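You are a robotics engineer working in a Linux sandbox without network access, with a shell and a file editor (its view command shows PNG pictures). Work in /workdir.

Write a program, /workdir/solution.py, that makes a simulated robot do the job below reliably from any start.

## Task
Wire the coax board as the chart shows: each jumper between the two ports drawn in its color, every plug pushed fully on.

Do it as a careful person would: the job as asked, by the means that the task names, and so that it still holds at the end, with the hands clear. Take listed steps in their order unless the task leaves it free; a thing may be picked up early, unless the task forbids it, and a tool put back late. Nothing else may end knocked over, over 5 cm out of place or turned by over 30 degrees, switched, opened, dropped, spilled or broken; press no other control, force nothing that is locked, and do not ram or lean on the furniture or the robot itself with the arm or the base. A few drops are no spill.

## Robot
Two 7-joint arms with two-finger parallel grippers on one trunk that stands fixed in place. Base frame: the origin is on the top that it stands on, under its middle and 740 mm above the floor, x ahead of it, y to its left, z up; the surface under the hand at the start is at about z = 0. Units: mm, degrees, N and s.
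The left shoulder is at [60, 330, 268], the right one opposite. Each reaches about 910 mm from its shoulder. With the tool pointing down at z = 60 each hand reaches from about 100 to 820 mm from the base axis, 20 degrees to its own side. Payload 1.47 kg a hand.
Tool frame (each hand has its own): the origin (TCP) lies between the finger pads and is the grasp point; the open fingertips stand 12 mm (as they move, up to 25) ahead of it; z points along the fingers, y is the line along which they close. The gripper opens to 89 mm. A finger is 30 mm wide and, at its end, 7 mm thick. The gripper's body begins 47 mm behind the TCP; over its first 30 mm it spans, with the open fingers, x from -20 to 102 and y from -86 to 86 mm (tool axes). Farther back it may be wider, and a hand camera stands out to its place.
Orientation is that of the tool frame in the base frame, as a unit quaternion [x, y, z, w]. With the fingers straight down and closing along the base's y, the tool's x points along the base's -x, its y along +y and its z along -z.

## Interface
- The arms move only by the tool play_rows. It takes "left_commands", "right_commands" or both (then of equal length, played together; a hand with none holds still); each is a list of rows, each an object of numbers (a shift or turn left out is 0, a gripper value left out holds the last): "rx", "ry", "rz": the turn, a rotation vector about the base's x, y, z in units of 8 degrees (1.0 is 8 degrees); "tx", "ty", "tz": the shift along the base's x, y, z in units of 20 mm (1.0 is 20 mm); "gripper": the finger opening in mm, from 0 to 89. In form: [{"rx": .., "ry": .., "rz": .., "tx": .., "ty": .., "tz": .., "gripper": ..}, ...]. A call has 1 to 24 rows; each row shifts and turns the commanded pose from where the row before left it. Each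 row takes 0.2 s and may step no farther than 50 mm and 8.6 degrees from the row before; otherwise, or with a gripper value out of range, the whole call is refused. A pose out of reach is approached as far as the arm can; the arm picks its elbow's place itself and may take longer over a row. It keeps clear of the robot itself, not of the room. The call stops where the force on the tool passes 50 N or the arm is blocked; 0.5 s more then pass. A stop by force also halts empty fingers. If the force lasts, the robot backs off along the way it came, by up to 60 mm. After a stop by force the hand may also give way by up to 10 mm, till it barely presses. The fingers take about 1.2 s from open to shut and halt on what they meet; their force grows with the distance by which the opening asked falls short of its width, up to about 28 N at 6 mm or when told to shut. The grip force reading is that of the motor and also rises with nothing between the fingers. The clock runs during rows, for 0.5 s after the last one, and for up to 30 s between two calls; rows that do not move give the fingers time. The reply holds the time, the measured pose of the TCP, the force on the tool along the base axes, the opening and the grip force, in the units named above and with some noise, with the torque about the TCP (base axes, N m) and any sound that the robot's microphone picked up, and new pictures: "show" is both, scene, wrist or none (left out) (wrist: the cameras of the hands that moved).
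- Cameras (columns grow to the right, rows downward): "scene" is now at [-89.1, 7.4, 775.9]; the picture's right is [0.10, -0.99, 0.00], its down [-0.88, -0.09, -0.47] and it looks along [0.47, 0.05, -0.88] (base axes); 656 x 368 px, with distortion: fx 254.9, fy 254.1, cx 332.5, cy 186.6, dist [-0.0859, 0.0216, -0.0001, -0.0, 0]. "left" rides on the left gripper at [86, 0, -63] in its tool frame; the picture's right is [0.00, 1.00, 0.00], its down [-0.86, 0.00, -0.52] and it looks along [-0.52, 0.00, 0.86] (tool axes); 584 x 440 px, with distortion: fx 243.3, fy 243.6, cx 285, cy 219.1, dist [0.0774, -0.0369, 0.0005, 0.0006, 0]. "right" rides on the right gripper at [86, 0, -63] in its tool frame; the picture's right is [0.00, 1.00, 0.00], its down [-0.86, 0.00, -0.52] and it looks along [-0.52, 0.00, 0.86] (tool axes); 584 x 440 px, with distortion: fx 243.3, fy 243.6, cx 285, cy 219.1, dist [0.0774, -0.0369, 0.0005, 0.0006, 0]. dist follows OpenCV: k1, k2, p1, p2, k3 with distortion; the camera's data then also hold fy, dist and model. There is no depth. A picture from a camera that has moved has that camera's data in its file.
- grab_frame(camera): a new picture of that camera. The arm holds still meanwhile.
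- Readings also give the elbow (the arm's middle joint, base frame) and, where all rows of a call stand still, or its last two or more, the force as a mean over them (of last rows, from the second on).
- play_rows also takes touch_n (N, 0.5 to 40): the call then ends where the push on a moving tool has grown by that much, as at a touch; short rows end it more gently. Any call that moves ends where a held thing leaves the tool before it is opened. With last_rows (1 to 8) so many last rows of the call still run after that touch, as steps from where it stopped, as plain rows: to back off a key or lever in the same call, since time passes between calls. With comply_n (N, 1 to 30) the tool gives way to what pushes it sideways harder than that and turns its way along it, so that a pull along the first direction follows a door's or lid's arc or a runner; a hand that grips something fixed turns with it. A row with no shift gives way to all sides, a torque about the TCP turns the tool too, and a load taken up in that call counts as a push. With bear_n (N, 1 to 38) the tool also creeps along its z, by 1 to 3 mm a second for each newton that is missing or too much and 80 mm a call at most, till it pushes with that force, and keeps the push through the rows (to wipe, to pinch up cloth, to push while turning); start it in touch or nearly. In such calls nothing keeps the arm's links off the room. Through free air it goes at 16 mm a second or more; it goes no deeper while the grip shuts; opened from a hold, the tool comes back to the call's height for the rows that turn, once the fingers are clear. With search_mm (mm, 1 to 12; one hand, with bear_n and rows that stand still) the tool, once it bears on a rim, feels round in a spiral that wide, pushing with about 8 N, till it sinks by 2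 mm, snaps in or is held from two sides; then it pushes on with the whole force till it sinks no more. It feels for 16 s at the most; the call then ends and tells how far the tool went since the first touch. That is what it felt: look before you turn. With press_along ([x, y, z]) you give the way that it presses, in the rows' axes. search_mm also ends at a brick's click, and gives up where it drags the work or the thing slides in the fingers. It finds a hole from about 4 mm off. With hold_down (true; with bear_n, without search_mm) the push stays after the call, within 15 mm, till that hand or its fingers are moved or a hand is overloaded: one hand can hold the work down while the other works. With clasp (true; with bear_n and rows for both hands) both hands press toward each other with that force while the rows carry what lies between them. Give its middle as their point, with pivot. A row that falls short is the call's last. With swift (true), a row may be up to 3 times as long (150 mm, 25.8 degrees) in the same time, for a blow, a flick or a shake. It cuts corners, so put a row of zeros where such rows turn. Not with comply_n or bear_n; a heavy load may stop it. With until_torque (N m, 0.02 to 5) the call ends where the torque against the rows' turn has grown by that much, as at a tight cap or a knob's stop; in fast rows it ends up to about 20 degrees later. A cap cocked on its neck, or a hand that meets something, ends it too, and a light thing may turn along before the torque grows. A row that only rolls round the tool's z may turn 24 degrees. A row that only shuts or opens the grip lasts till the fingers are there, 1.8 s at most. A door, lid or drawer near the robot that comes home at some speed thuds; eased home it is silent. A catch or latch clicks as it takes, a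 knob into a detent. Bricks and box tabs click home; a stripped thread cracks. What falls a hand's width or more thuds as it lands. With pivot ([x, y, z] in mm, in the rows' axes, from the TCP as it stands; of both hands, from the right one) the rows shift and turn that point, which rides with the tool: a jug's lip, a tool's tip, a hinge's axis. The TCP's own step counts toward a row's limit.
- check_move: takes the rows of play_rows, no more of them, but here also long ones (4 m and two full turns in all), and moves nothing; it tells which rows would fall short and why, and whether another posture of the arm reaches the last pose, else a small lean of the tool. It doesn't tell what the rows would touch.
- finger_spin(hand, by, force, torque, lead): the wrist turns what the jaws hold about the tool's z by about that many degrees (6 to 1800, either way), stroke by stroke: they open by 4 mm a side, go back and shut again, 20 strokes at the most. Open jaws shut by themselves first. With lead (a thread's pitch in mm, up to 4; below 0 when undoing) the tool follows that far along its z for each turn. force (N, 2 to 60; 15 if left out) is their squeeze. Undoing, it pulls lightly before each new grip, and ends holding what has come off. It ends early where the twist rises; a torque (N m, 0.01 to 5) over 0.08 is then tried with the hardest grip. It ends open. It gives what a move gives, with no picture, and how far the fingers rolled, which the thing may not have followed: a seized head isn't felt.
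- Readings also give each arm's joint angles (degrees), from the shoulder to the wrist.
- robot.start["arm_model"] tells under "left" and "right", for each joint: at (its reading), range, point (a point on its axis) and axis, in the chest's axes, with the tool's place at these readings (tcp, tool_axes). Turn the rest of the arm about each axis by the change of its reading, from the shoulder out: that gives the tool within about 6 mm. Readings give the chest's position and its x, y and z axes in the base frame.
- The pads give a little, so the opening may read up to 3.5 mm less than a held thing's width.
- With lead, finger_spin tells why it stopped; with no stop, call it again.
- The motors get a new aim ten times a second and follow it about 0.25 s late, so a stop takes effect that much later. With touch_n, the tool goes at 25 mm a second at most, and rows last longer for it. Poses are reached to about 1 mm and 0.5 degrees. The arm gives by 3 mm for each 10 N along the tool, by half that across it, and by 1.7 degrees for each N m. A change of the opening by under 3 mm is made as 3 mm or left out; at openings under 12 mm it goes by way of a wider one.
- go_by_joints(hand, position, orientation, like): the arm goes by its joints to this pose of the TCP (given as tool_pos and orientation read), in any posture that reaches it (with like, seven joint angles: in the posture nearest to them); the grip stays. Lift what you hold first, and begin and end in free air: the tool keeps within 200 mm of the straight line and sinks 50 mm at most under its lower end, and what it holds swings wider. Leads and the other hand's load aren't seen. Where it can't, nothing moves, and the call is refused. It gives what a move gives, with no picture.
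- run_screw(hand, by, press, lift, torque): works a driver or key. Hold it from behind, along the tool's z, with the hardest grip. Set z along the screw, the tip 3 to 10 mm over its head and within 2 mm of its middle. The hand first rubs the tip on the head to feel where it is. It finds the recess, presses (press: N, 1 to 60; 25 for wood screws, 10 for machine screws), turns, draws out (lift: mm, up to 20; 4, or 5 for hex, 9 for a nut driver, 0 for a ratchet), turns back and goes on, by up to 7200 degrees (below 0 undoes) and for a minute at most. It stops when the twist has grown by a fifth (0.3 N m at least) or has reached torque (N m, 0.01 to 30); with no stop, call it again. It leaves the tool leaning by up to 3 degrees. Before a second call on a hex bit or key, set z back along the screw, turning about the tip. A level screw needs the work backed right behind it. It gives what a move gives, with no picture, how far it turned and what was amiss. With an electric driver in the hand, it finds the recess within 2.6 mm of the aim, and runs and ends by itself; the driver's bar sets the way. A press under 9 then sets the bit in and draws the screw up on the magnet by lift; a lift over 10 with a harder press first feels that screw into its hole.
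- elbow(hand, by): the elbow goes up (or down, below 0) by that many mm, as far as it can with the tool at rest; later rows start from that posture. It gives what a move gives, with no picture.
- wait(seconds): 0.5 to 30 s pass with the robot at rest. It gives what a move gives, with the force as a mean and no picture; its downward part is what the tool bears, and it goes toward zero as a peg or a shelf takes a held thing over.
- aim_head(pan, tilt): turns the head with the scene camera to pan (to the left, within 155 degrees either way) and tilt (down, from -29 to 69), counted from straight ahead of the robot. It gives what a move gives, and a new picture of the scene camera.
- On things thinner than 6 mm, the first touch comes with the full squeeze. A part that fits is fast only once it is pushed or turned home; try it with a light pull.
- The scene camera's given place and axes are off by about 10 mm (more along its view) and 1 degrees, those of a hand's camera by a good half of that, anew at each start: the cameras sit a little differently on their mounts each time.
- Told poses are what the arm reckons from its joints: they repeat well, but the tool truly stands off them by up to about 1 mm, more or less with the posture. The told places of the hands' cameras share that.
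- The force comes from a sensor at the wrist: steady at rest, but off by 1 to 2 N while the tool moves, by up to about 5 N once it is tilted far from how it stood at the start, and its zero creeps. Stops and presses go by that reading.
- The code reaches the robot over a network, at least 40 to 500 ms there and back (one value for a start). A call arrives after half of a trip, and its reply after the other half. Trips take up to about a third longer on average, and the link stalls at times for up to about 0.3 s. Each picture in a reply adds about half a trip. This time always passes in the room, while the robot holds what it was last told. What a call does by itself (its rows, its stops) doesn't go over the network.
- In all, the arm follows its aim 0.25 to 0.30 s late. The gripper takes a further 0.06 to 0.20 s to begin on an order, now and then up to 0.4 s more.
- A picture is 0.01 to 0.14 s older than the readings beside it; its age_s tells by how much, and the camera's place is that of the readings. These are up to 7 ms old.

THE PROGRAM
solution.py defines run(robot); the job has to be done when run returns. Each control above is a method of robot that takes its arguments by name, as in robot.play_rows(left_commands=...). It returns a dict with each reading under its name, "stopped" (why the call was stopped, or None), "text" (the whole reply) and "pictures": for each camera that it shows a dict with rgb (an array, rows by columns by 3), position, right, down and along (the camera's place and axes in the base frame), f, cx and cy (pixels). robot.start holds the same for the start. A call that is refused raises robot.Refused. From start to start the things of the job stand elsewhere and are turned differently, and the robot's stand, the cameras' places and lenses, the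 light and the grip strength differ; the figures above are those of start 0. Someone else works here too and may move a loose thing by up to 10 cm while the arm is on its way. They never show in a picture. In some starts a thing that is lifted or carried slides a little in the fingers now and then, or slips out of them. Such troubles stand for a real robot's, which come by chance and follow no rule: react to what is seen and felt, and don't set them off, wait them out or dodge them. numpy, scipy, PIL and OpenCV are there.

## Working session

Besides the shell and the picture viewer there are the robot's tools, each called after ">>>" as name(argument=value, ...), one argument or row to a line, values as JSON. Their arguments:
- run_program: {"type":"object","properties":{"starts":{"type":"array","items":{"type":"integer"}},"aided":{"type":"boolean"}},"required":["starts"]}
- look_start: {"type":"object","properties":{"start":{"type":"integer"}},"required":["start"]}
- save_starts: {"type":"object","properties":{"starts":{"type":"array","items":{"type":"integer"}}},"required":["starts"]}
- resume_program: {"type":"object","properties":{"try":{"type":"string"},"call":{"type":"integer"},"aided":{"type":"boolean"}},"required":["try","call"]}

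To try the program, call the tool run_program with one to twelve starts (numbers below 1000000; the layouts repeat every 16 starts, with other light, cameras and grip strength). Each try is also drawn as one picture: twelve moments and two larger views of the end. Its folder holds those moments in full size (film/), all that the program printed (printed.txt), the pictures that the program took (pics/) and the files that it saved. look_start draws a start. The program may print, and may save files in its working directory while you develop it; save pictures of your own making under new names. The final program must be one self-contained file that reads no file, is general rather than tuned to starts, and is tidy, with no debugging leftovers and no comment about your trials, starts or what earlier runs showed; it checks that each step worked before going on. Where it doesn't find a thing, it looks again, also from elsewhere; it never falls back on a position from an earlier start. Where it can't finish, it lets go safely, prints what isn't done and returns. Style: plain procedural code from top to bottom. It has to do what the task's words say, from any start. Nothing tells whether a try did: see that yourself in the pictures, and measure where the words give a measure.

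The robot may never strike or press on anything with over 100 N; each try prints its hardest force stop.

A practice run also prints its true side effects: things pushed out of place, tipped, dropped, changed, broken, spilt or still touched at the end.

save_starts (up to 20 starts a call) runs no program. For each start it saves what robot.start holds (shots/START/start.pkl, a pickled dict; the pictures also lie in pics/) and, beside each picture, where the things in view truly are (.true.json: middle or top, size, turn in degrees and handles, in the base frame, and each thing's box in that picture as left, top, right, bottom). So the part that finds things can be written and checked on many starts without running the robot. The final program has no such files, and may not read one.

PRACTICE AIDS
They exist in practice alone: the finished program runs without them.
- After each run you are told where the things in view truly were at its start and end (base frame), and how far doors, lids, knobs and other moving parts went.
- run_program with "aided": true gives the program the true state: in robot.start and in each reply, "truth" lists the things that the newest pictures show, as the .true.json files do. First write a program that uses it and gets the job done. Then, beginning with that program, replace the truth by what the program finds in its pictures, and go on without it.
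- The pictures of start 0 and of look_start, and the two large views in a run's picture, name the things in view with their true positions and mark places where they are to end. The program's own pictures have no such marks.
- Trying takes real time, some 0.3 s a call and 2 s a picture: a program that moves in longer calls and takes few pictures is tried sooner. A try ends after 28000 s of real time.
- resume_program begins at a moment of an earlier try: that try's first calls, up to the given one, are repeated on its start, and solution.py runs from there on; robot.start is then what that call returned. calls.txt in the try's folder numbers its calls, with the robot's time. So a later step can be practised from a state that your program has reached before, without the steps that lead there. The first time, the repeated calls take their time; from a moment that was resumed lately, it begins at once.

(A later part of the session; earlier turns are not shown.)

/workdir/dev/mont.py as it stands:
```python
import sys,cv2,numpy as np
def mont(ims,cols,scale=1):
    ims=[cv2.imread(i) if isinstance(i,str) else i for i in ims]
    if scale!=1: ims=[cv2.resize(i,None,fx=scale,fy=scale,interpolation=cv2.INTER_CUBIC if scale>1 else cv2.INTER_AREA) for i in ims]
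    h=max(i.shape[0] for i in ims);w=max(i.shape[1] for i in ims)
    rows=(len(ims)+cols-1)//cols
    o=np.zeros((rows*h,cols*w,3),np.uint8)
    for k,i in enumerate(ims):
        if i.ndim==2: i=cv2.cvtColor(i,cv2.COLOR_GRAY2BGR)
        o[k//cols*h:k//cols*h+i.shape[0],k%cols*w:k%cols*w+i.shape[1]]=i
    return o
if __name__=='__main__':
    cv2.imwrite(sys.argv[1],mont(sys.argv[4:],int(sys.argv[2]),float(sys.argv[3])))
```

View /workdir/dev/a.png

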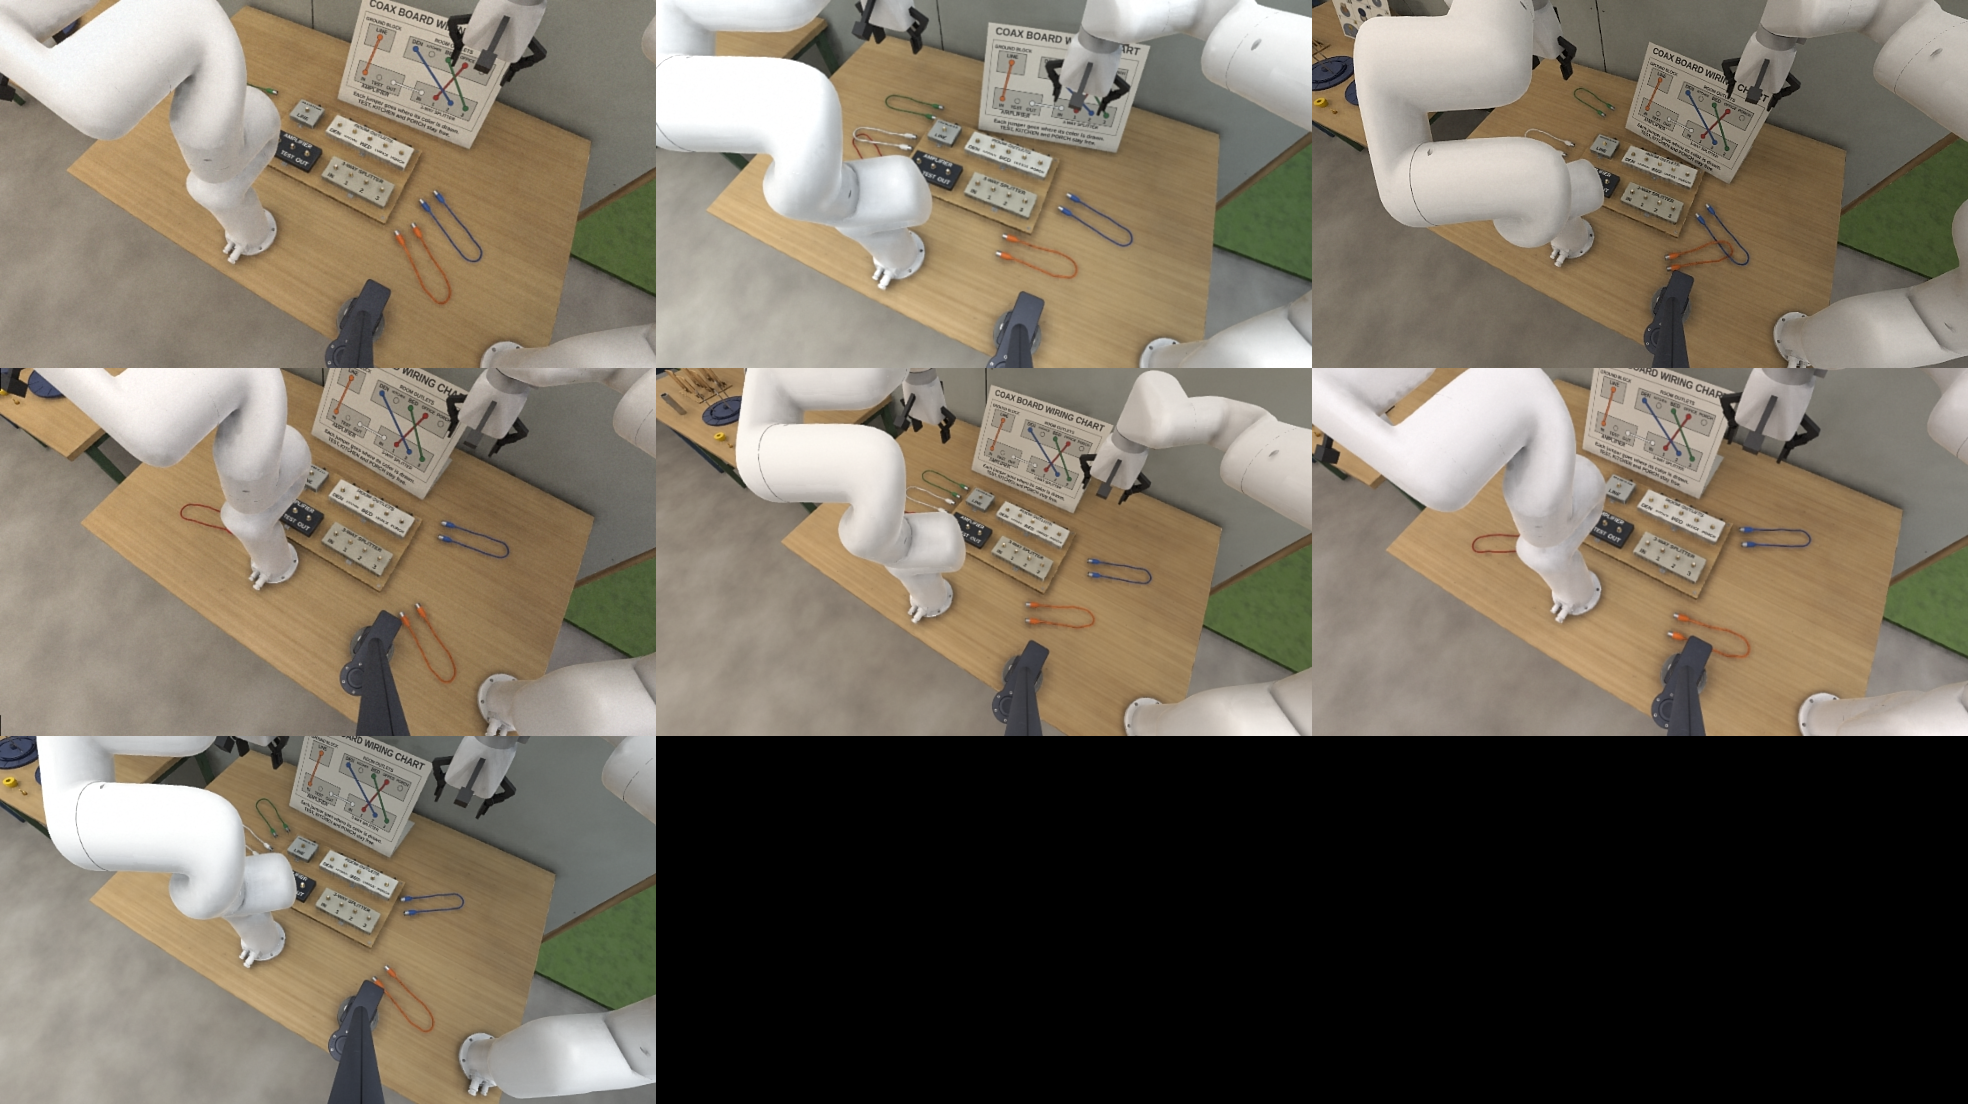

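View /workdir/dev/b.png

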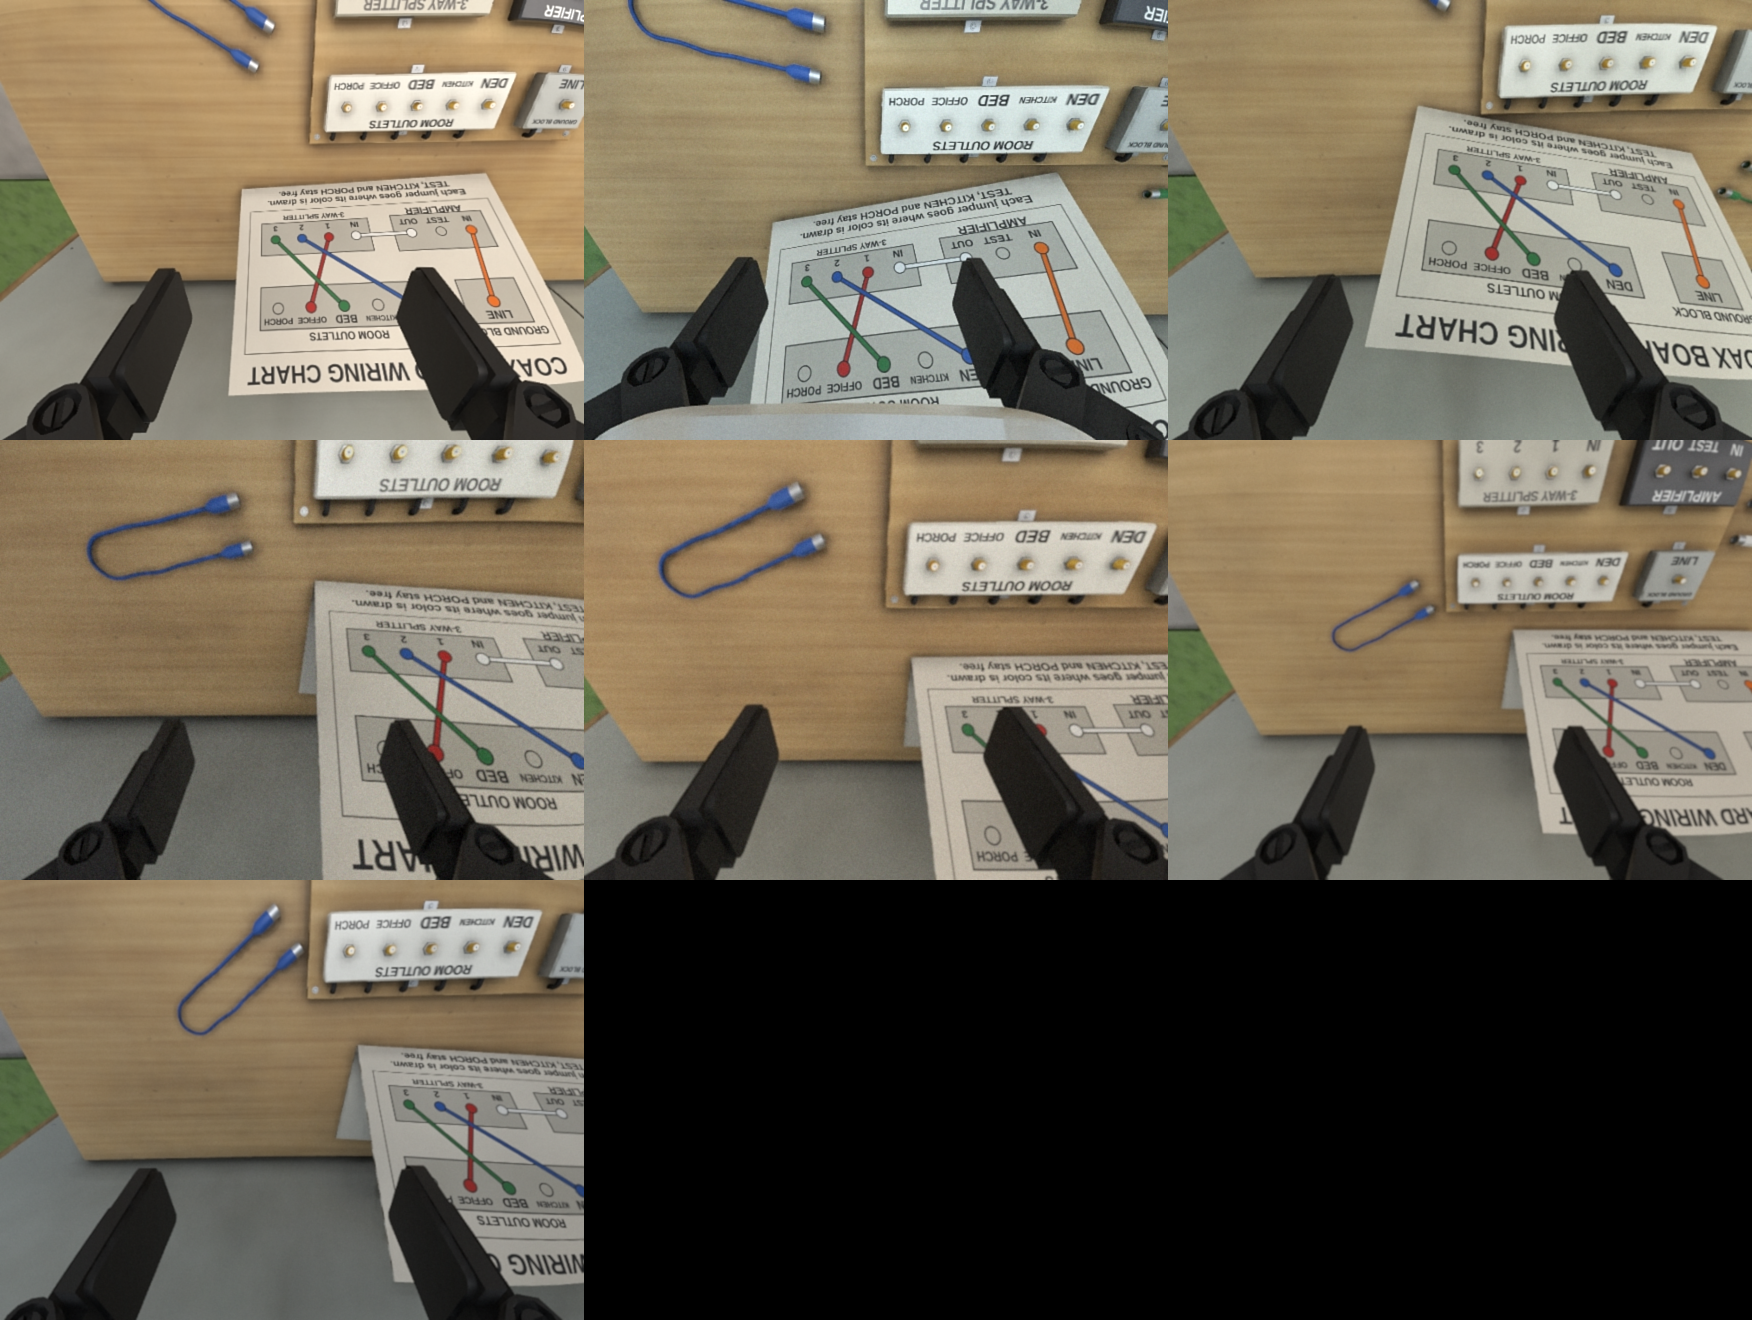

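```bash
cd /workdir; cat > dev/lib.py <<'E'
import numpy as np, cv2, pickle, time
from scipy.spatial.transform import Rotation as Rot
def unit(v):
    v=np.asarray(v,float); return v/np.linalg.norm(v)
def rotv(v): return Rot.from_rotvec(v).as_matrix()
def frame(z,x):
    z=unit(z); x=np.asarray(x,float); x=unit(x-z*(x@z)); return np.column_stack([x,np.cross(z,x),z])
class S: pass
G=S()
def init(robot):
    G.robot=robot; G.r=robot.start; G.log=[]
def pose(h,r=None):
    r=r or G.r
    return np.array(r[h+'_tool_pos'],float), Rot.from_quat(r[h+'_orientation']).as_matrix()
def rows_to(p0,R0,p1,R1,step=40,turn=7.5,nmin=1):
    dv=Rot.from_matrix(R1@R0.T).as_rotvec(degrees=True); dp=np.asarray(p1)-p0
    n=int(max(nmin,np.ceil(np.linalg.norm(dp)/step),np.ceil(np.linalg.norm(dv)/turn)))
    return [dict(tx=dp[0]/n/20,ty=dp[1]/n/20,tz=dp[2]/n/20,rx=dv[0]/n/8,ry=dv[1]/n/8,rz=dv[2]/n/8) for _ in range(n)]
def play(h,rows,**k):
    for i in range(0,len(rows),24):
        G.r=G.robot.play_rows(**{h+'_commands':[{a:float(b) for a,b in r.items()} for r in rows[i:i+24]]},**k)
        if G.r['stopped']: print('STOPPED',G.r['stopped']); break
    return G.r
def move(h,p,R=None,step=40,turn=7.5,grip=None,**k):
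    p0,R0=pose(h)
    if R is None: R=R0
    rows=rows_to(p0,R0,np.array(p,float),R,step,turn)
    if grip is not None: rows[0]['gripper']=grip
    play(h,rows,**k)
    p1,R1=pose(h)
    print('move',h,np.round(p,1),'err',np.round(p1-p,1),round(np.degrees(Rot.from_matrix(R1@R.T).magnitude()),2),'F',G.r[h+'_contact_force'],'q',G.r[h+'_joint angles'],'t',G.r['time_s'])
    return G.r
def grip(h,w):
    play(h,[dict(gripper=w)]); print('grip',G.r[h+'_width'],G.r[h+'_finger_force'])
def joints(h,p,R,like=None):
    k={} if like is None else dict(like=[float(x) for x in like])
    G.r=G.robot.go_by_joints(hand=h,position=[float(x) for x in p],orientation=[float(x) for x in Rot.from_matrix(R).as_quat()],**k)
    p1,R1=pose(h)
    print('joints',h,np.round(p,1),'err',np.round(p1-p,1),round(np.degrees(Rot.from_matrix(R1@R.T).magnitude()),2),'q',G.r[h+'_joint angles'],'t',G.r['time_s'],G.r['stopped'])
def snap(c,tag=''):
    r=G.robot.grab_frame(camera=c)
    G.log.append((tag,c,r)); G.last=r
    return r
def dump(name='log.pkl'):
    pickle.dump(G.log,open(name,'wb'))
E
cat > solution.py <<'E'
import sys; sys.path.insert(0,'/workdir/dev')
from lib import *
def run(robot):
    init(robot)
    import os; print(os.getcwd(), os.listdir('.'))
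    print(robot.start.get('truth'))
    DOWN=frame([0,0,-1],[-1,0,0])
    move('right',[300,-150,300],DOWN)
    print(G.r['text'])
    r=snap('left'); print(r['text']); print(r.keys())
    # camera straight down over the board
    Rc=frame([-0.52,0,-0.86],[-1,0,0])
    Rc=frame([0.52,0,-0.86],[1,0,0])
    move('left',[330,260,250],DOWN)
    snap('left')
    move('left',[330,260,140],DOWN)
    snap('left')
    move('left',[290,200,90],DOWN)
    snap('left')
    move('left',[290,330,90],DOWN)
    snap('left')
    move('left',[300,500,100],DOWN)
    snap('left')
    move('left',[300,500,40],DOWN)
    snap('left')
    move('left',[300,500,200],DOWN)
    move('left',[350,200,250],DOWN)
    # look at the left gripper from the right camera
    Rr=frame([0,0.86,0.52-0.52],[0,0,1])
    move('right',[350,-50,260],frame([0,1,-0.3],[0,0,1])) if False else None
    print(robot.check_move(right_commands=[dict(rz=90/8)])['text'])
    dump()
E

```

```text
(no output)
```

>>> run_program(
  starts=[1],
  aided=true,
)

```text
start 1: the program ran to its end; ended at 18 s after 17 calls; force stops 0; side effects: none; picture: runs/003_start1/film.png
truly, at the start (base frame, mm): orange coax jumper middle [138.0, -124.0, 3.0]; orange coax plug middle [135.0, -18.0, 7.0], turned 65.0 degrees; orange coax plug middle [182.0, -27.0, 7.0], turned 18.0 degrees; white coax jumper middle [370.0, 595.0, 3.0]; white coax plug middle [298.0, 516.0, 7.0], turned -20.0 degrees; white coax plug middle [340.0, 493.0, 7.0], turned 145.0 degrees; red coax jumper middle [185.0, 658.0, 3.0]; red coax plug middle [262.0, 584.0, 7.0], turned -153.0 degrees; blue coax jumper middle [323.0, -101.0, 3.0]; blue coax plug middle [347.0, 3.0, 7.0], turned 17.0 degrees; blue coax plug middle [390.0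, -17.0, 7.0], turned -15.0 degrees; green coax jumper middle [537.0, 581.0, 3.0]; green coax plug middle [469.0, 499.0, 7.0], turned -17.0 degrees; green coax plug middle [512.0, 478.0, 7.0], turned 148.0 degrees; wiring chart middle [587.0, 195.0, 133.0], turned -94.0 degrees
truly, at the end (base frame, mm): orange coax jumper middle [138.0, -124.0, 3.0]; orange coax plug middle [135.0, -18.0, 7.0], turned 65.0 degrees; orange coax plug middle [182.0, -27.0, 7.0], turned 18.0 degrees; white coax jumper middle [370.0, 595.0, 3.0]; white coax plug middle [298.0, 516.0, 7.0], turned -20.0 degrees; white coax plug middle [340.0, 493.0, 7.0], turned 145.0 degrees; red coax jumper middle [185.0, 658.0, 3.0]; red coax plug middle [222.0, 558.0, 7.0], turned 53.0 degrees; red coax plug middle [262.0, 584.0, 7.0], turned -153.0 degrees; blue coax jumper middle [323.0, -101.0, 3.0]; blue coax plug middle [347.0, 3.0, 7.0], turned 17.0 degrees; blue coax plug middle [390.0, -17.0, 7.0], turned -15.0 degrees; green coax jumper middle [537.0, 581.0, 3.0]; green coax plug middle [469.0, 499.0, 7.0], turned -17.0 degrees; green coax plug middle [512.0, 478.0, 7.0], turned 148.0 degrees; wiring chart middle [587.0, 195.0, 133.0], turned -94.0 degrees
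0, 645.0, 2.0], [477.0, 516.0, 7.0]], 'top_z': 7.0}, {'name': 'green coax plug', 'centre': [469.0, 499.0, 7.0], 'size': [15.0, 15.0, 38.0], 'yaw': -17.0, 'tilt': 90, 'foot_top_z': [0.0, 15.0]}, {'name': 'green coax plug', 'centre': [512.0, 478.0, 7.0], 'size': [15.0, 15.0, 38.0], 'yaw': 148.0, 'tilt': 90, 'foot_top_z': [0.0, 15.0]}, {'name': 'wiring chart', 'centre': [587.0, 195.0, 133.0], 'size': [420.0, 193.0, 265.0], 'yaw': -94.0, 'tilt': 0, 'foot_top_z': [0.0, 265.0]}]
move right [ 300 -150  300] err [-0.1  0.1 -0.4] 0.11 F [0.2, 0.1, 0.0] q [41.3, -35.5, -3.3, 136.7, -2.0, 78.8, -141.0] t 2.2
time_s: 2.2
left_tool_pos: [427.9, 469.4, 331.6]
left_orientation: [0.001, 1.0, 0.0, 0.0]
left_contact_force: [-0.2, -0.1, 0.2]
left_wrist_torque: [0.01, -0.02, 0.0]
left_width: 88.8
left_finger_force: 0.1
left_joint angles: [-32.5, -16.9, 10.0, 117.0, 2.9, 79.7, 156.4]
left_elbow: [34.8, 302.9, 563.1]
right_tool_pos: [299.9, -149.9, 299.6]
right_orientation: [0.001, 1.0, 0.0, 0.0]
right_contact_force: [0.2, 0.1, 0.0]
right_wrist_torque: [-0.01, 0.03, 0.0]
right_width: 88.8
right_finger_force: 0.1
right_joint angles: [41.3, -35.5, -3.3, 136.7, -2.0, 78.8, -141.0]
right_elbow: [-33.9, -417.0, 537.0]
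right joints allow a turn about the tool's z of: [360.0, -120.0]
chest position: [-0.0, 0.0, 268.1]
chest axes: [[1.0, -0.0001, 0.0], [0.0001, 1.0, 0.0], [0.0, 0.0, 1.0]]
head pan, tilt: [41.1, 66.8]
taken
dict_keys(['stopped', 'text', 'taken', 'truth', 'pictures'])
move left [330 260 250] err [-0.6  0.4 -1.2] 0.16 F [0.1, 0.3, 0.1] q [-29.2, -49.2, 33.4, 146.3, 25.0, 78.9, 168.9] t 4.8
move left [330 260 140] err [ 0.2 -0.5  0.6] 0.28 F [-0.6, -0.3, 0.4] q [-31.8, -44.4, 46.7, 159.0, 35.8, 60.5, 165.6] t 6.4
move left [290 200  90] err [ 0.1  0.7 -0.2] 0.58 F [-0.2, 0.2, 0.4] q [-26.0, -50.9, 62.7, 164.4, 53.6, 58.8, 170.5] t 8.0
move left [290 330  90] err [-0.6 -0.4  0.3] 0.38 F [0.3, -0.3, 0.3] q [-38.2, -48.9, 47.2, 171.5, 42.7, 55.2, 149.1] t 9.8
move left [300 500 100] err [ 0.8  0.4 -0.6] 0.26 F [0.1, 0.0, -0.2] q [-69.6, -26.5, 37.6, 161.1, 23.4, 42.8, 127.1] t 11.9
move left [300 500  40] err [-0.1  0.2  0.1] 0.47 F [-0.1, -0.5, 0.3] q [-74.4, -12.1, 43.6, 164.0, 19.0, 26.2, 131.8] t 13.3
move left [300 500 200] err [ 0.  -0.6  1.1] 0.43 F [-0.1, -0.2, -0.1] q [-69.0, -39.7, 30.1, 151.4, 20.8, 65.6, 125.9] t 15.0
move left [350 200 250] err [-0.4  0.1 -1. ] 0.43 F [-0.3, 0.2, -0.1] q [-47.3, -58.5, 51.1, 138.2, 41.1, 88.2, 163.9] t 17.4
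every row is in reach
```

```bash
cd /workdir; ls runs/003_start1 runs/003_start1/*/ ; cat runs/003_start1/calls.txt | cut -c1-150; head -c 300 runs/003_start1/printed.txt; python3 dev/mont.py dev/a.png 3 1 $(ls runs/003_start1/pics/*left.png | tail -6)
```

```text
runs/003_start1:
calls.txt
film
film.png
log.pkl
pics
printed.txt
solution.py

runs/003_start1/film/:
00_0s.png
01_0s.png
02_6s.png
03_6s.png
04_6s.png
05_12s.png
06_12s.png
07_17s.png
08_17s.png
09_17s.png
10_18s.png
11_18s.png

runs/003_start1/pics/:
000_left.json
000_left.png
000_right.json
000_right.png
000_scene.json
000_scene.png
002_left.json
002_left.png
004_left.json
004_left.png
007_left.json
007_left.png
009_left.json
009_left.png
011_left.json
011_left.png
014_left.json
014_left.png
016_left.json
016_left.png
1 2.2 s play_rows
2 2.4 s grab_frame
3 4.8 s play_rows
4 4.9 s grab_frame
5 6.4 s play_rows
6 6.5 s grab_frame
7 8.0 s play_rows
8 8.1 s grab_frame
9 9.8 s play_rows
10 9.9 s grab_frame
11 11.9 s play_rows
12 12.1 s grab_frame
13 13.3 s play_rows
14 13.4 s grab_frame
15 15.0 s play_rows
16 17.4 s play_rows
17 17.5 s check_move
/workdir/runs/003_start1 ['.link', 'solution.py', 'printed.txt', 'pics']
[{'name': 'orange coax jumper', 'centre': [138.0, -124.0, 3.0], 'corners': [[141.0, -191.0, 2.0], [178.0, -46.0, 7.0], [131.0, -36.0, 7.0], [107.0, -186.0, 2.0]], 'top_z': 7.0}, {'name': 'orange coax plug', 'centre': [135.0, -1
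```

View /workdir/dev/a.png

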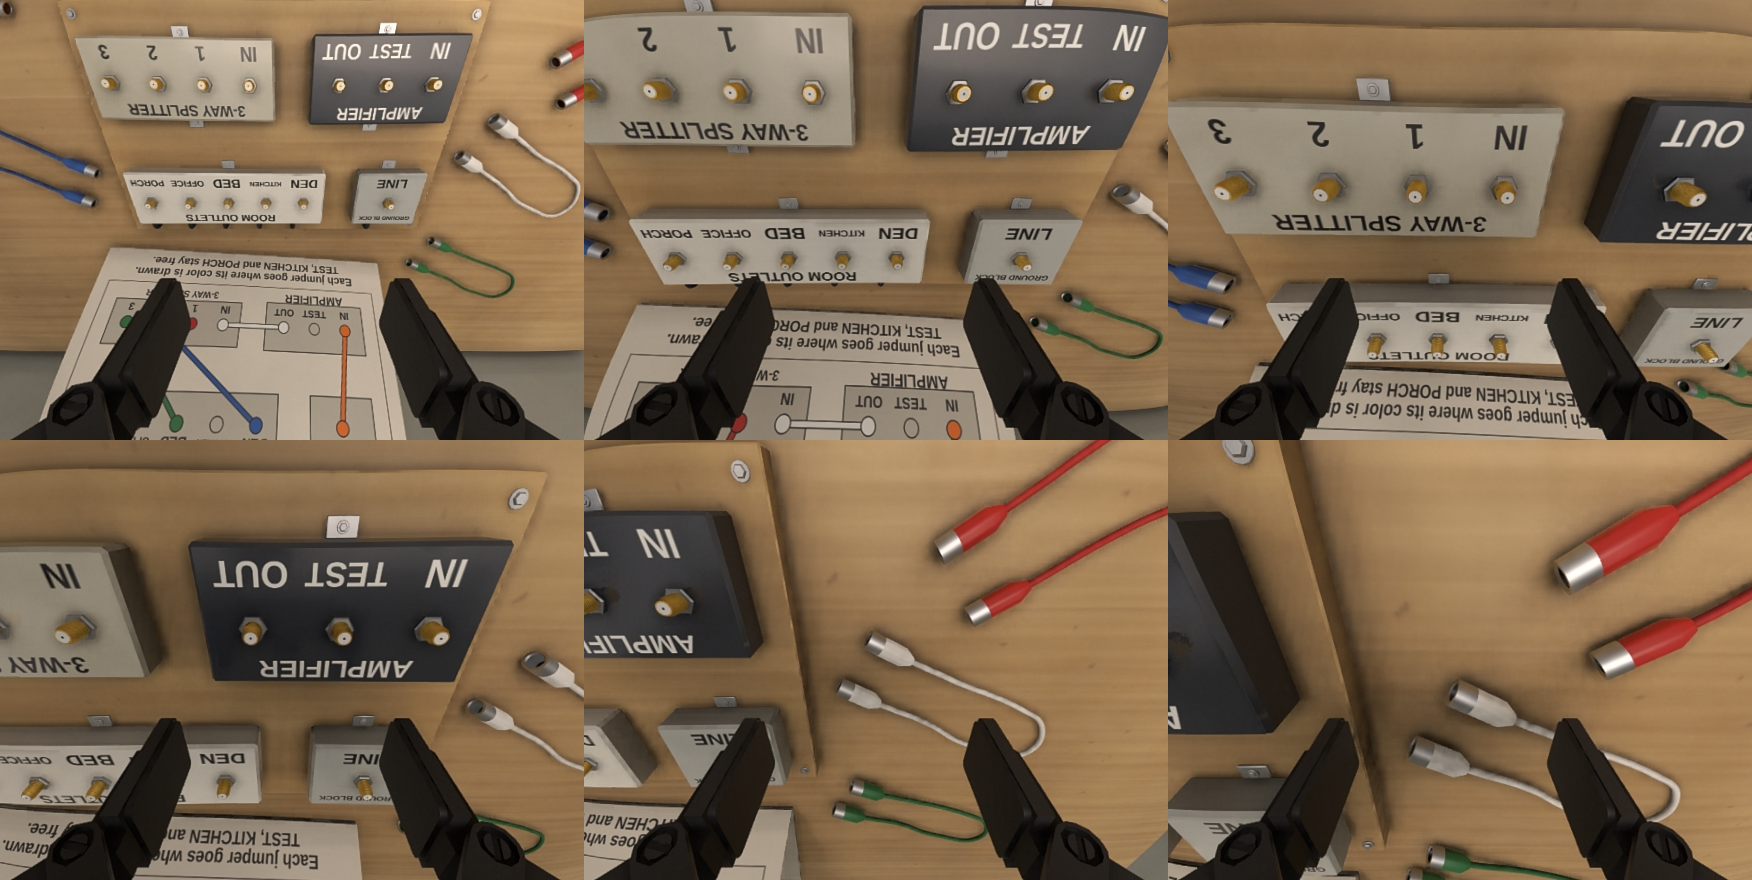

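```bash
cd /workdir; cat > dev/cam.py <<'E'
import numpy as np, cv2, json
def load(path):
    d=json.load(open(path[:-4]+'.json')); d['rgb']=cv2.imread(path)[:,:,::-1].copy(); return d
def RK(p):
    R=np.column_stack([p['right'],p['down'],p['along']]); u,s,v=np.linalg.svd(R); R=u@v
    K=np.array([[p['f'],0,p['cx']],[0,p.get('fy',p['f']),p['cy']],[0,0,1.]])
    return R,K,np.array(p['dist'],float),np.array(p['position'],float)
def proj(p,X):
    R,K,d,c=RK(p); Y=(np.reshape(X,(-1,3))-c)@R
    x=Y[:,0]/Y[:,2];y=Y[:,1]/Y[:,2];r2=x*x+y*y
    k=1+d[0]*r2+d[1]*r2*r2+d[4]*r2**3
    return np.column_stack([K[0,0]*(x*k+2*d[2]*x*y+d[3]*(r2+2*x*x))+K[0,2],K[1,1]*(y*k+d[2]*(r2+2*y*y)+2*d[3]*x*y)+K[1,2]])
def ray(p,uv):
    R,K,d,c=RK(p)
    n=cv2.undistortPointsIter(np.reshape(uv,(-1,1,2)).astype(float),K,d,None,None,(3,50,1e-9))[:,0]
    v=np.column_stack([n,np.ones(len(n))])@R.T
    return c,v/np.linalg.norm(v,axis=1)[:,None]
def onz(p,uv,z):
    c,v=ray(p,uv); return c+v*((z-c[2])/v[:,2])[:,None]
def tri(obs):
    A=np.zeros((3,3));b=np.zeros(3)
    for p,uv in obs:
        c,v=ray(p,uv);M=np.eye(3)-np.outer(v[0],v[0]);A+=M;b+=M@c
    return np.linalg.solve(A,b)
E
python3 - <<'E'
import sys; sys.path.insert(0,'dev')
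from cam import *
P=[load(f'runs/003_start1/pics/{n:03d}_left.png') for n in (4,7,9,11,14,16)]
print(tri([(P[0],(340,86)),(P[1],(963-584,94)),(P[3],(250,637-440))]))
print(tri([(P[0],(437,86)),(P[1],(1126-584,92)),(P[3],(441,636-440))]))
print(tri([(P[0],(249,87)),(P[1],(812-584,94)),(P[2],(1508-1168,196))]))
print(tri([(P[0],(106,83)),(P[2],(1222-1168,193))]))
print(tri([(P[0],(390,208)),(P[1],(1028-584,268))]))
print(tri([(P[0],(149,208)),(P[1],(667-584,268))]))
for p in P: print(p['position'],p['f'],p['cx'],p['cy'],p['dist'])
E
cat > solution.py <<'E'
import sys; sys.path.insert(0,'/workdir/dev')
from lib import *
def camR(along,down):
    # tool orientation that gives the camera this view
    along=unit(along); down=unit(np.array(down,float)-along*(along@np.array(down,float)))
    C=np.column_stack([np.cross(down,along),down,along])
    Ct=np.column_stack([[0,1,0],unit([-0.855,0,-0.518]),unit([-0.518,0,0.855])])
    return C@Ct.T
def run(robot):
    init(robot)
    DOWN=frame([0,0,-1],[-1,0,0])
    move('right',[300,-150,300],DOWN)
    move('left',[330,150,200],DOWN)
    R=camR([0,1,0],[0,0,1])
    c=np.array([330,-50,230.])
    joints('right',c-R@[86,0,-63],R)
    snap('right')
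    grip('left',15)
    snap('right');snap('left')
    move('left',[330,150,200],rotv([0,0,np.pi/4])@DOWN)
    snap('right')
    move('left',[330,150,200],rotv([0,0,np.pi/2])@DOWN)
    snap('right')
    grip('left',30);snap('right');snap('left')
    grip('left',89);snap('right')
    grip('left',15)
    move('left',[330,150,200],DOWN)
    move('left',[330,60,235],DOWN)
    snap('right')
    move('left',[330,150,140],DOWN)
    snap('right')
    dump()
E

```

```text
[257.12889103 313.15567639  46.10280721]
[258.00369494 405.66526985  43.91292368]
[257.24119131 226.99766724  45.10479752]
[255.89959869  94.06790294  48.17964798]
[385.73844683 388.75557006  50.13908777]
[387.04890017  93.78165149  47.4936717 ]
[243.9, 260.8, 313.3] 243.3 285.0 219.1 [0.0774, -0.0369, 0.0005, 0.0006, 0]
[244.9, 260.5, 204.9] 243.3 285.0 219.1 [0.0774, -0.0369, 0.0005, 0.0006, 0]
[204.3, 200.7, 153.7] 243.3 285.0 219.1 [0.0774, -0.0369, 0.0005, 0.0006, 0]
[204.4, 330.7, 154.3] 243.3 285.0 219.1 [0.0774, -0.0369, 0.0005, 0.0006, 0]
[215.4, 500.8, 163.7] 243.3 285.0 219.1 [0.0774, -0.0369, 0.0005, 0.0006, 0]
[214.4, 499.9, 104.7] 243.3 285.0 219.1 [0.0774, -0.0369, 0.0005, 0.0006, 0]
```

>>> run_program(
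  starts=[1],
)

```text
start 1: the program ran to its end; ended at 26 s after 22 calls; force stops 0; side effects: none; picture: runs/004_start1/film.png
truly, at the start (base frame, mm): orange coax jumper middle [138.0, -124.0, 3.0]; orange coax plug middle [135.0, -18.0, 7.0], turned 65.0 degrees; orange coax plug middle [182.0, -27.0, 7.0], turned 18.0 degrees; white coax jumper middle [370.0, 595.0, 3.0]; white coax plug middle [298.0, 516.0, 7.0], turned -20.0 degrees; white coax plug middle [340.0, 493.0, 7.0], turned 145.0 degrees; red coax jumper middle [185.0, 658.0, 3.0]; red coax plug middle [262.0, 584.0, 7.0], turned -153.0 degrees; blue coax jumper middle [323.0, -101.0, 3.0]; blue coax plug middle [347.0, 3.0, 7.0], turned 17.0 degrees; blue coax plug middle [390.0, -17.0, 7.0], turned -15.0 degrees; green coax jumper middle [537.0, 581.0, 3.0]; green coax plug middle [469.0, 499.0, 7.0], turned -17.0 degrees; green coax plug middle [512.0, 478.0, 7.0], turned 148.0 degrees; wiring chart middle [587.0, 195.0, 133.0], turned -94.0 degrees
truly, at the end (base frame, mm): orange coax jumper middle [138.0, -124.0, 3.0]; orange coax plug middle [182.0, -27.0, 7.0], turned 18.0 degrees; white coax jumper middle [370.0, 595.0, 3.0]; white coax plug middle [298.0, 516.0, 7.0], turned -20.0 degrees; white coax plug middle [340.0, 493.0, 7.0], turned 145.0 degrees; red coax jumper middle [185.0, 658.0, 3.0]; red coax plug middle [222.0, 558.0, 7.0], turned 53.0 degrees; red coax plug middle [262.0, 584.0, 7.0], turned -153.0 degrees; blue coax jumper middle [323.0, -101.0, 3.0]; blue coax plug middle [347.0, 3.0, 7.0], turned 17.0 degrees; blue coax plug middle [390.0, -17.0, 7.0], turned -15.0 degrees; green coax jumper middle [537.0, 581.0, 3.0]; green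 coax plug middle [469.0, 499.0, 7.0], turned -17.0 degrees; green coax plug middle [512.0, 478.0, 7.0], turned 148.0 degrees; wiring chart middle [587.0, 195.0, 133.0], turned -94.0 degrees
move right [ 300 -150  300] err [-0.1  0.1 -0.4] 0.11 F [0.2, 0.1, 0.0] q [41.3, -35.5, -3.3, 136.7, -2.0, 78.8, -141.0] t 2.2
move left [330 150 200] err [-0.8  0.  -0.5] 0.16 F [0.0, 0.4, 0.0] q [-40.2, -60.9, 58.4, 143.1, 48.4, 83.4, 170.8] t 4.9
joints right [330.   48.4 270.9] err [ 0.2 -0.  -0.6] 0.3 q [38.4, -20.4, 3.3, 146.7, 83.9, 41.1, 69.0] t 9.9 None
grip 14.8 0.0
move left [330 150 200] err [-0.2 -0.5  0.1] 32.6 F [-0.1, -0.1, 0.1] q [-49.6, -74.9, 59.6, 141.5, 56.7, 95.6, 175.4] t 14.2
move left [330 150 200] err [-0.3 -0.4  0.1] 77.6 F [0.0, -0.1, 0.0] q [-49.6, -74.8, 59.6, 141.5, 56.7, 95.6, 175.4] t 15.4
grip 29.6 0.0
grip 88.8 0.0
grip 14.8 0.2
move left [330 150 200] err [ 0.5  0.7 -0.1] 0.5 F [-0.2, -0.1, 0.1] q [-48.4, -71.6, 59.7, 141.6, 55.2, 93.3, 164.0] t 22.5
move left [330  60 235] err [ 0.5  3.6 -2.2] 0.63 F [1.3, 10.5, -3.5] q [-50.3, -73.1, 61.3, 128.0, 58.8, 100.7, 175.0] t 23.8
move left [330 150 140] err [-0.8 -3.8  1.9] 0.6 F [0.2, -0.4, 0.1] q [-48.0, -77.2, 68.5, 146.6, 64.9, 90.3, 162.5] t 25.6
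```

```bash
cd /workdir; ls runs/004_start1/pics/*.png; python3 - <<'E'
import sys,glob; sys.path.insert(0,'dev')
from mont import *
fs=sorted(glob.glob('runs/004_start1/pics/*.png'))[3:]
ims=[cv2.imread(f) for f in fs]
ims=[cv2.rotate(i,cv2.ROTATE_180) if 'right' in f else i for i,f in zip(ims,fs)]
cv2.imwrite('dev/a.png',mont([ims[k] for k in (0,1,2,3,5,6,7,8,9)],3))
E
```

```text
runs/004_start1/pics/000_left.png
runs/004_start1/pics/000_right.png
runs/004_start1/pics/000_scene.png
runs/004_start1/pics/005_right.png
runs/004_start1/pics/007_right.png
runs/004_start1/pics/008_left.png
runs/004_start1/pics/010_right.png
runs/004_start1/pics/013_right.png
runs/004_start1/pics/015_right.png
runs/004_start1/pics/016_left.png
runs/004_start1/pics/018_right.png
runs/004_start1/pics/023_right.png
runs/004_start1/pics/025_right.png
```

View /workdir/dev/a.png

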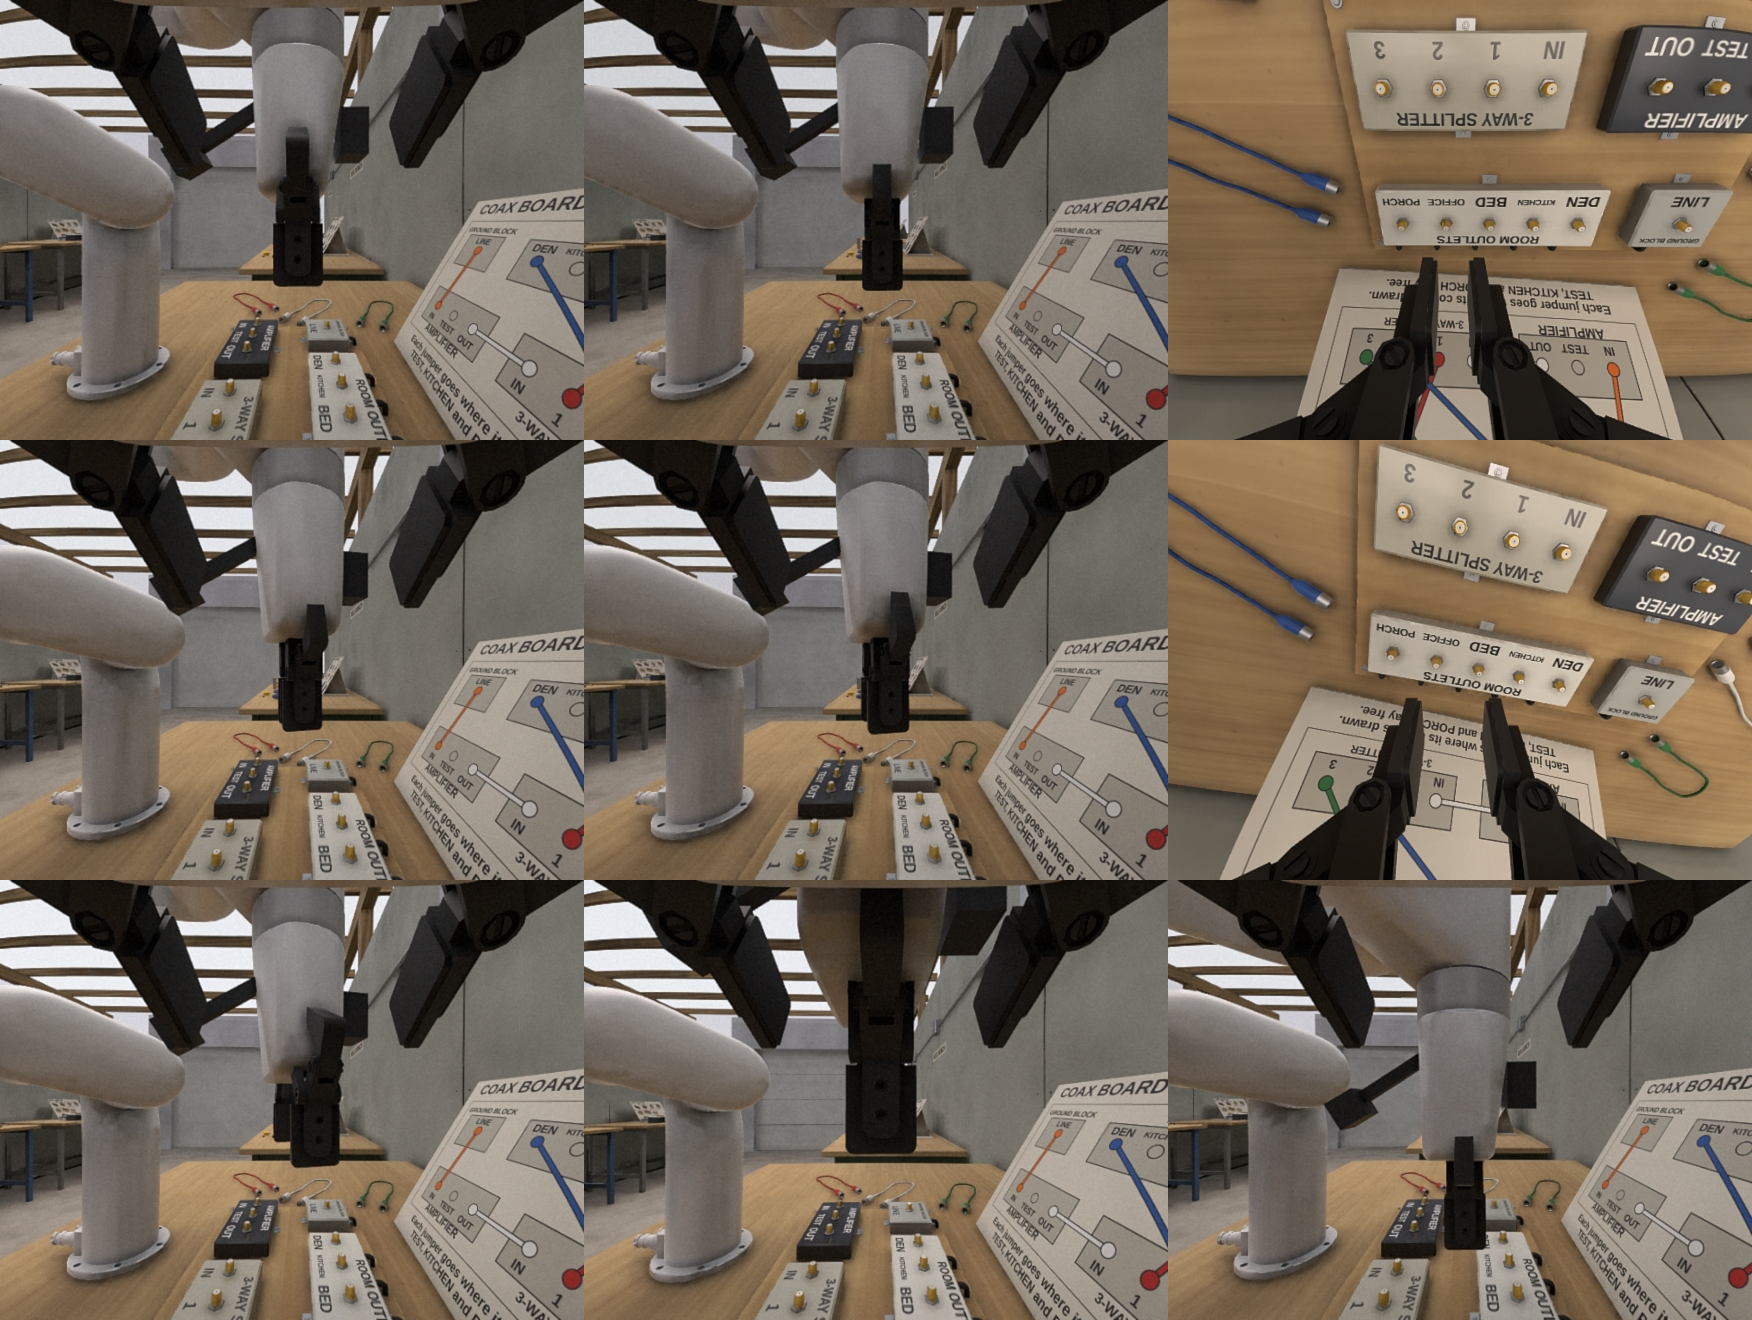

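```bash
cd /workdir; python3 - <<'E'
import sys; sys.path.insert(0,'dev')
from cam import *
from mont import mont
out=[]
for n,tcp,yy in ((25,[329.2,146.2,141.9],0),(7,[329.2,150,199.5],0),(23,[330.5,63.6,232.8],-12)):
    p=load(f'runs/004_start1/pics/{n:03d}_right.png')
    s=2.5
    xs=np.arange(-120,100,1/s); zs=np.arange(220,-50,-1/s)
    X,Z=np.meshgrid(xs,zs)
    P=np.stack([X+tcp[0],0*X+tcp[1]+yy,Z+tcp[2]],-1).reshape(-1,3)
    uv=proj(p,P).reshape(*X.shape,2).astype(np.float32)
    im=cv2.remap(p['rgb'][:,:,::-1],uv[...,0],uv[...,1],cv2.INTER_CUBIC)
    im=(255*(im/255.)**0.6).astype(np.uint8)
    for v in range(-120,100,20):
        u=int((v+120)*s); cv2.line(im,(u,0),(u,im.shape[0]),(0,255,0) if v else (0,0,255),1); cv2.putText(im,str(-v),(u+1,12),0,0.35,(0,0,255))
    for v in range(-40,220,20):
        u=int((220-v)*s); cv2.line(im,(0,u),(im.shape[1],u),(0,255,0) if v else (0,0,255),1); cv2.putText(im,str(-v),(0,u-2),0,0.35,(0,0,255))
    out.append(im)
cv2.imwrite('dev/a.png',mont(out,3))
E
```

```text
(no output)
```

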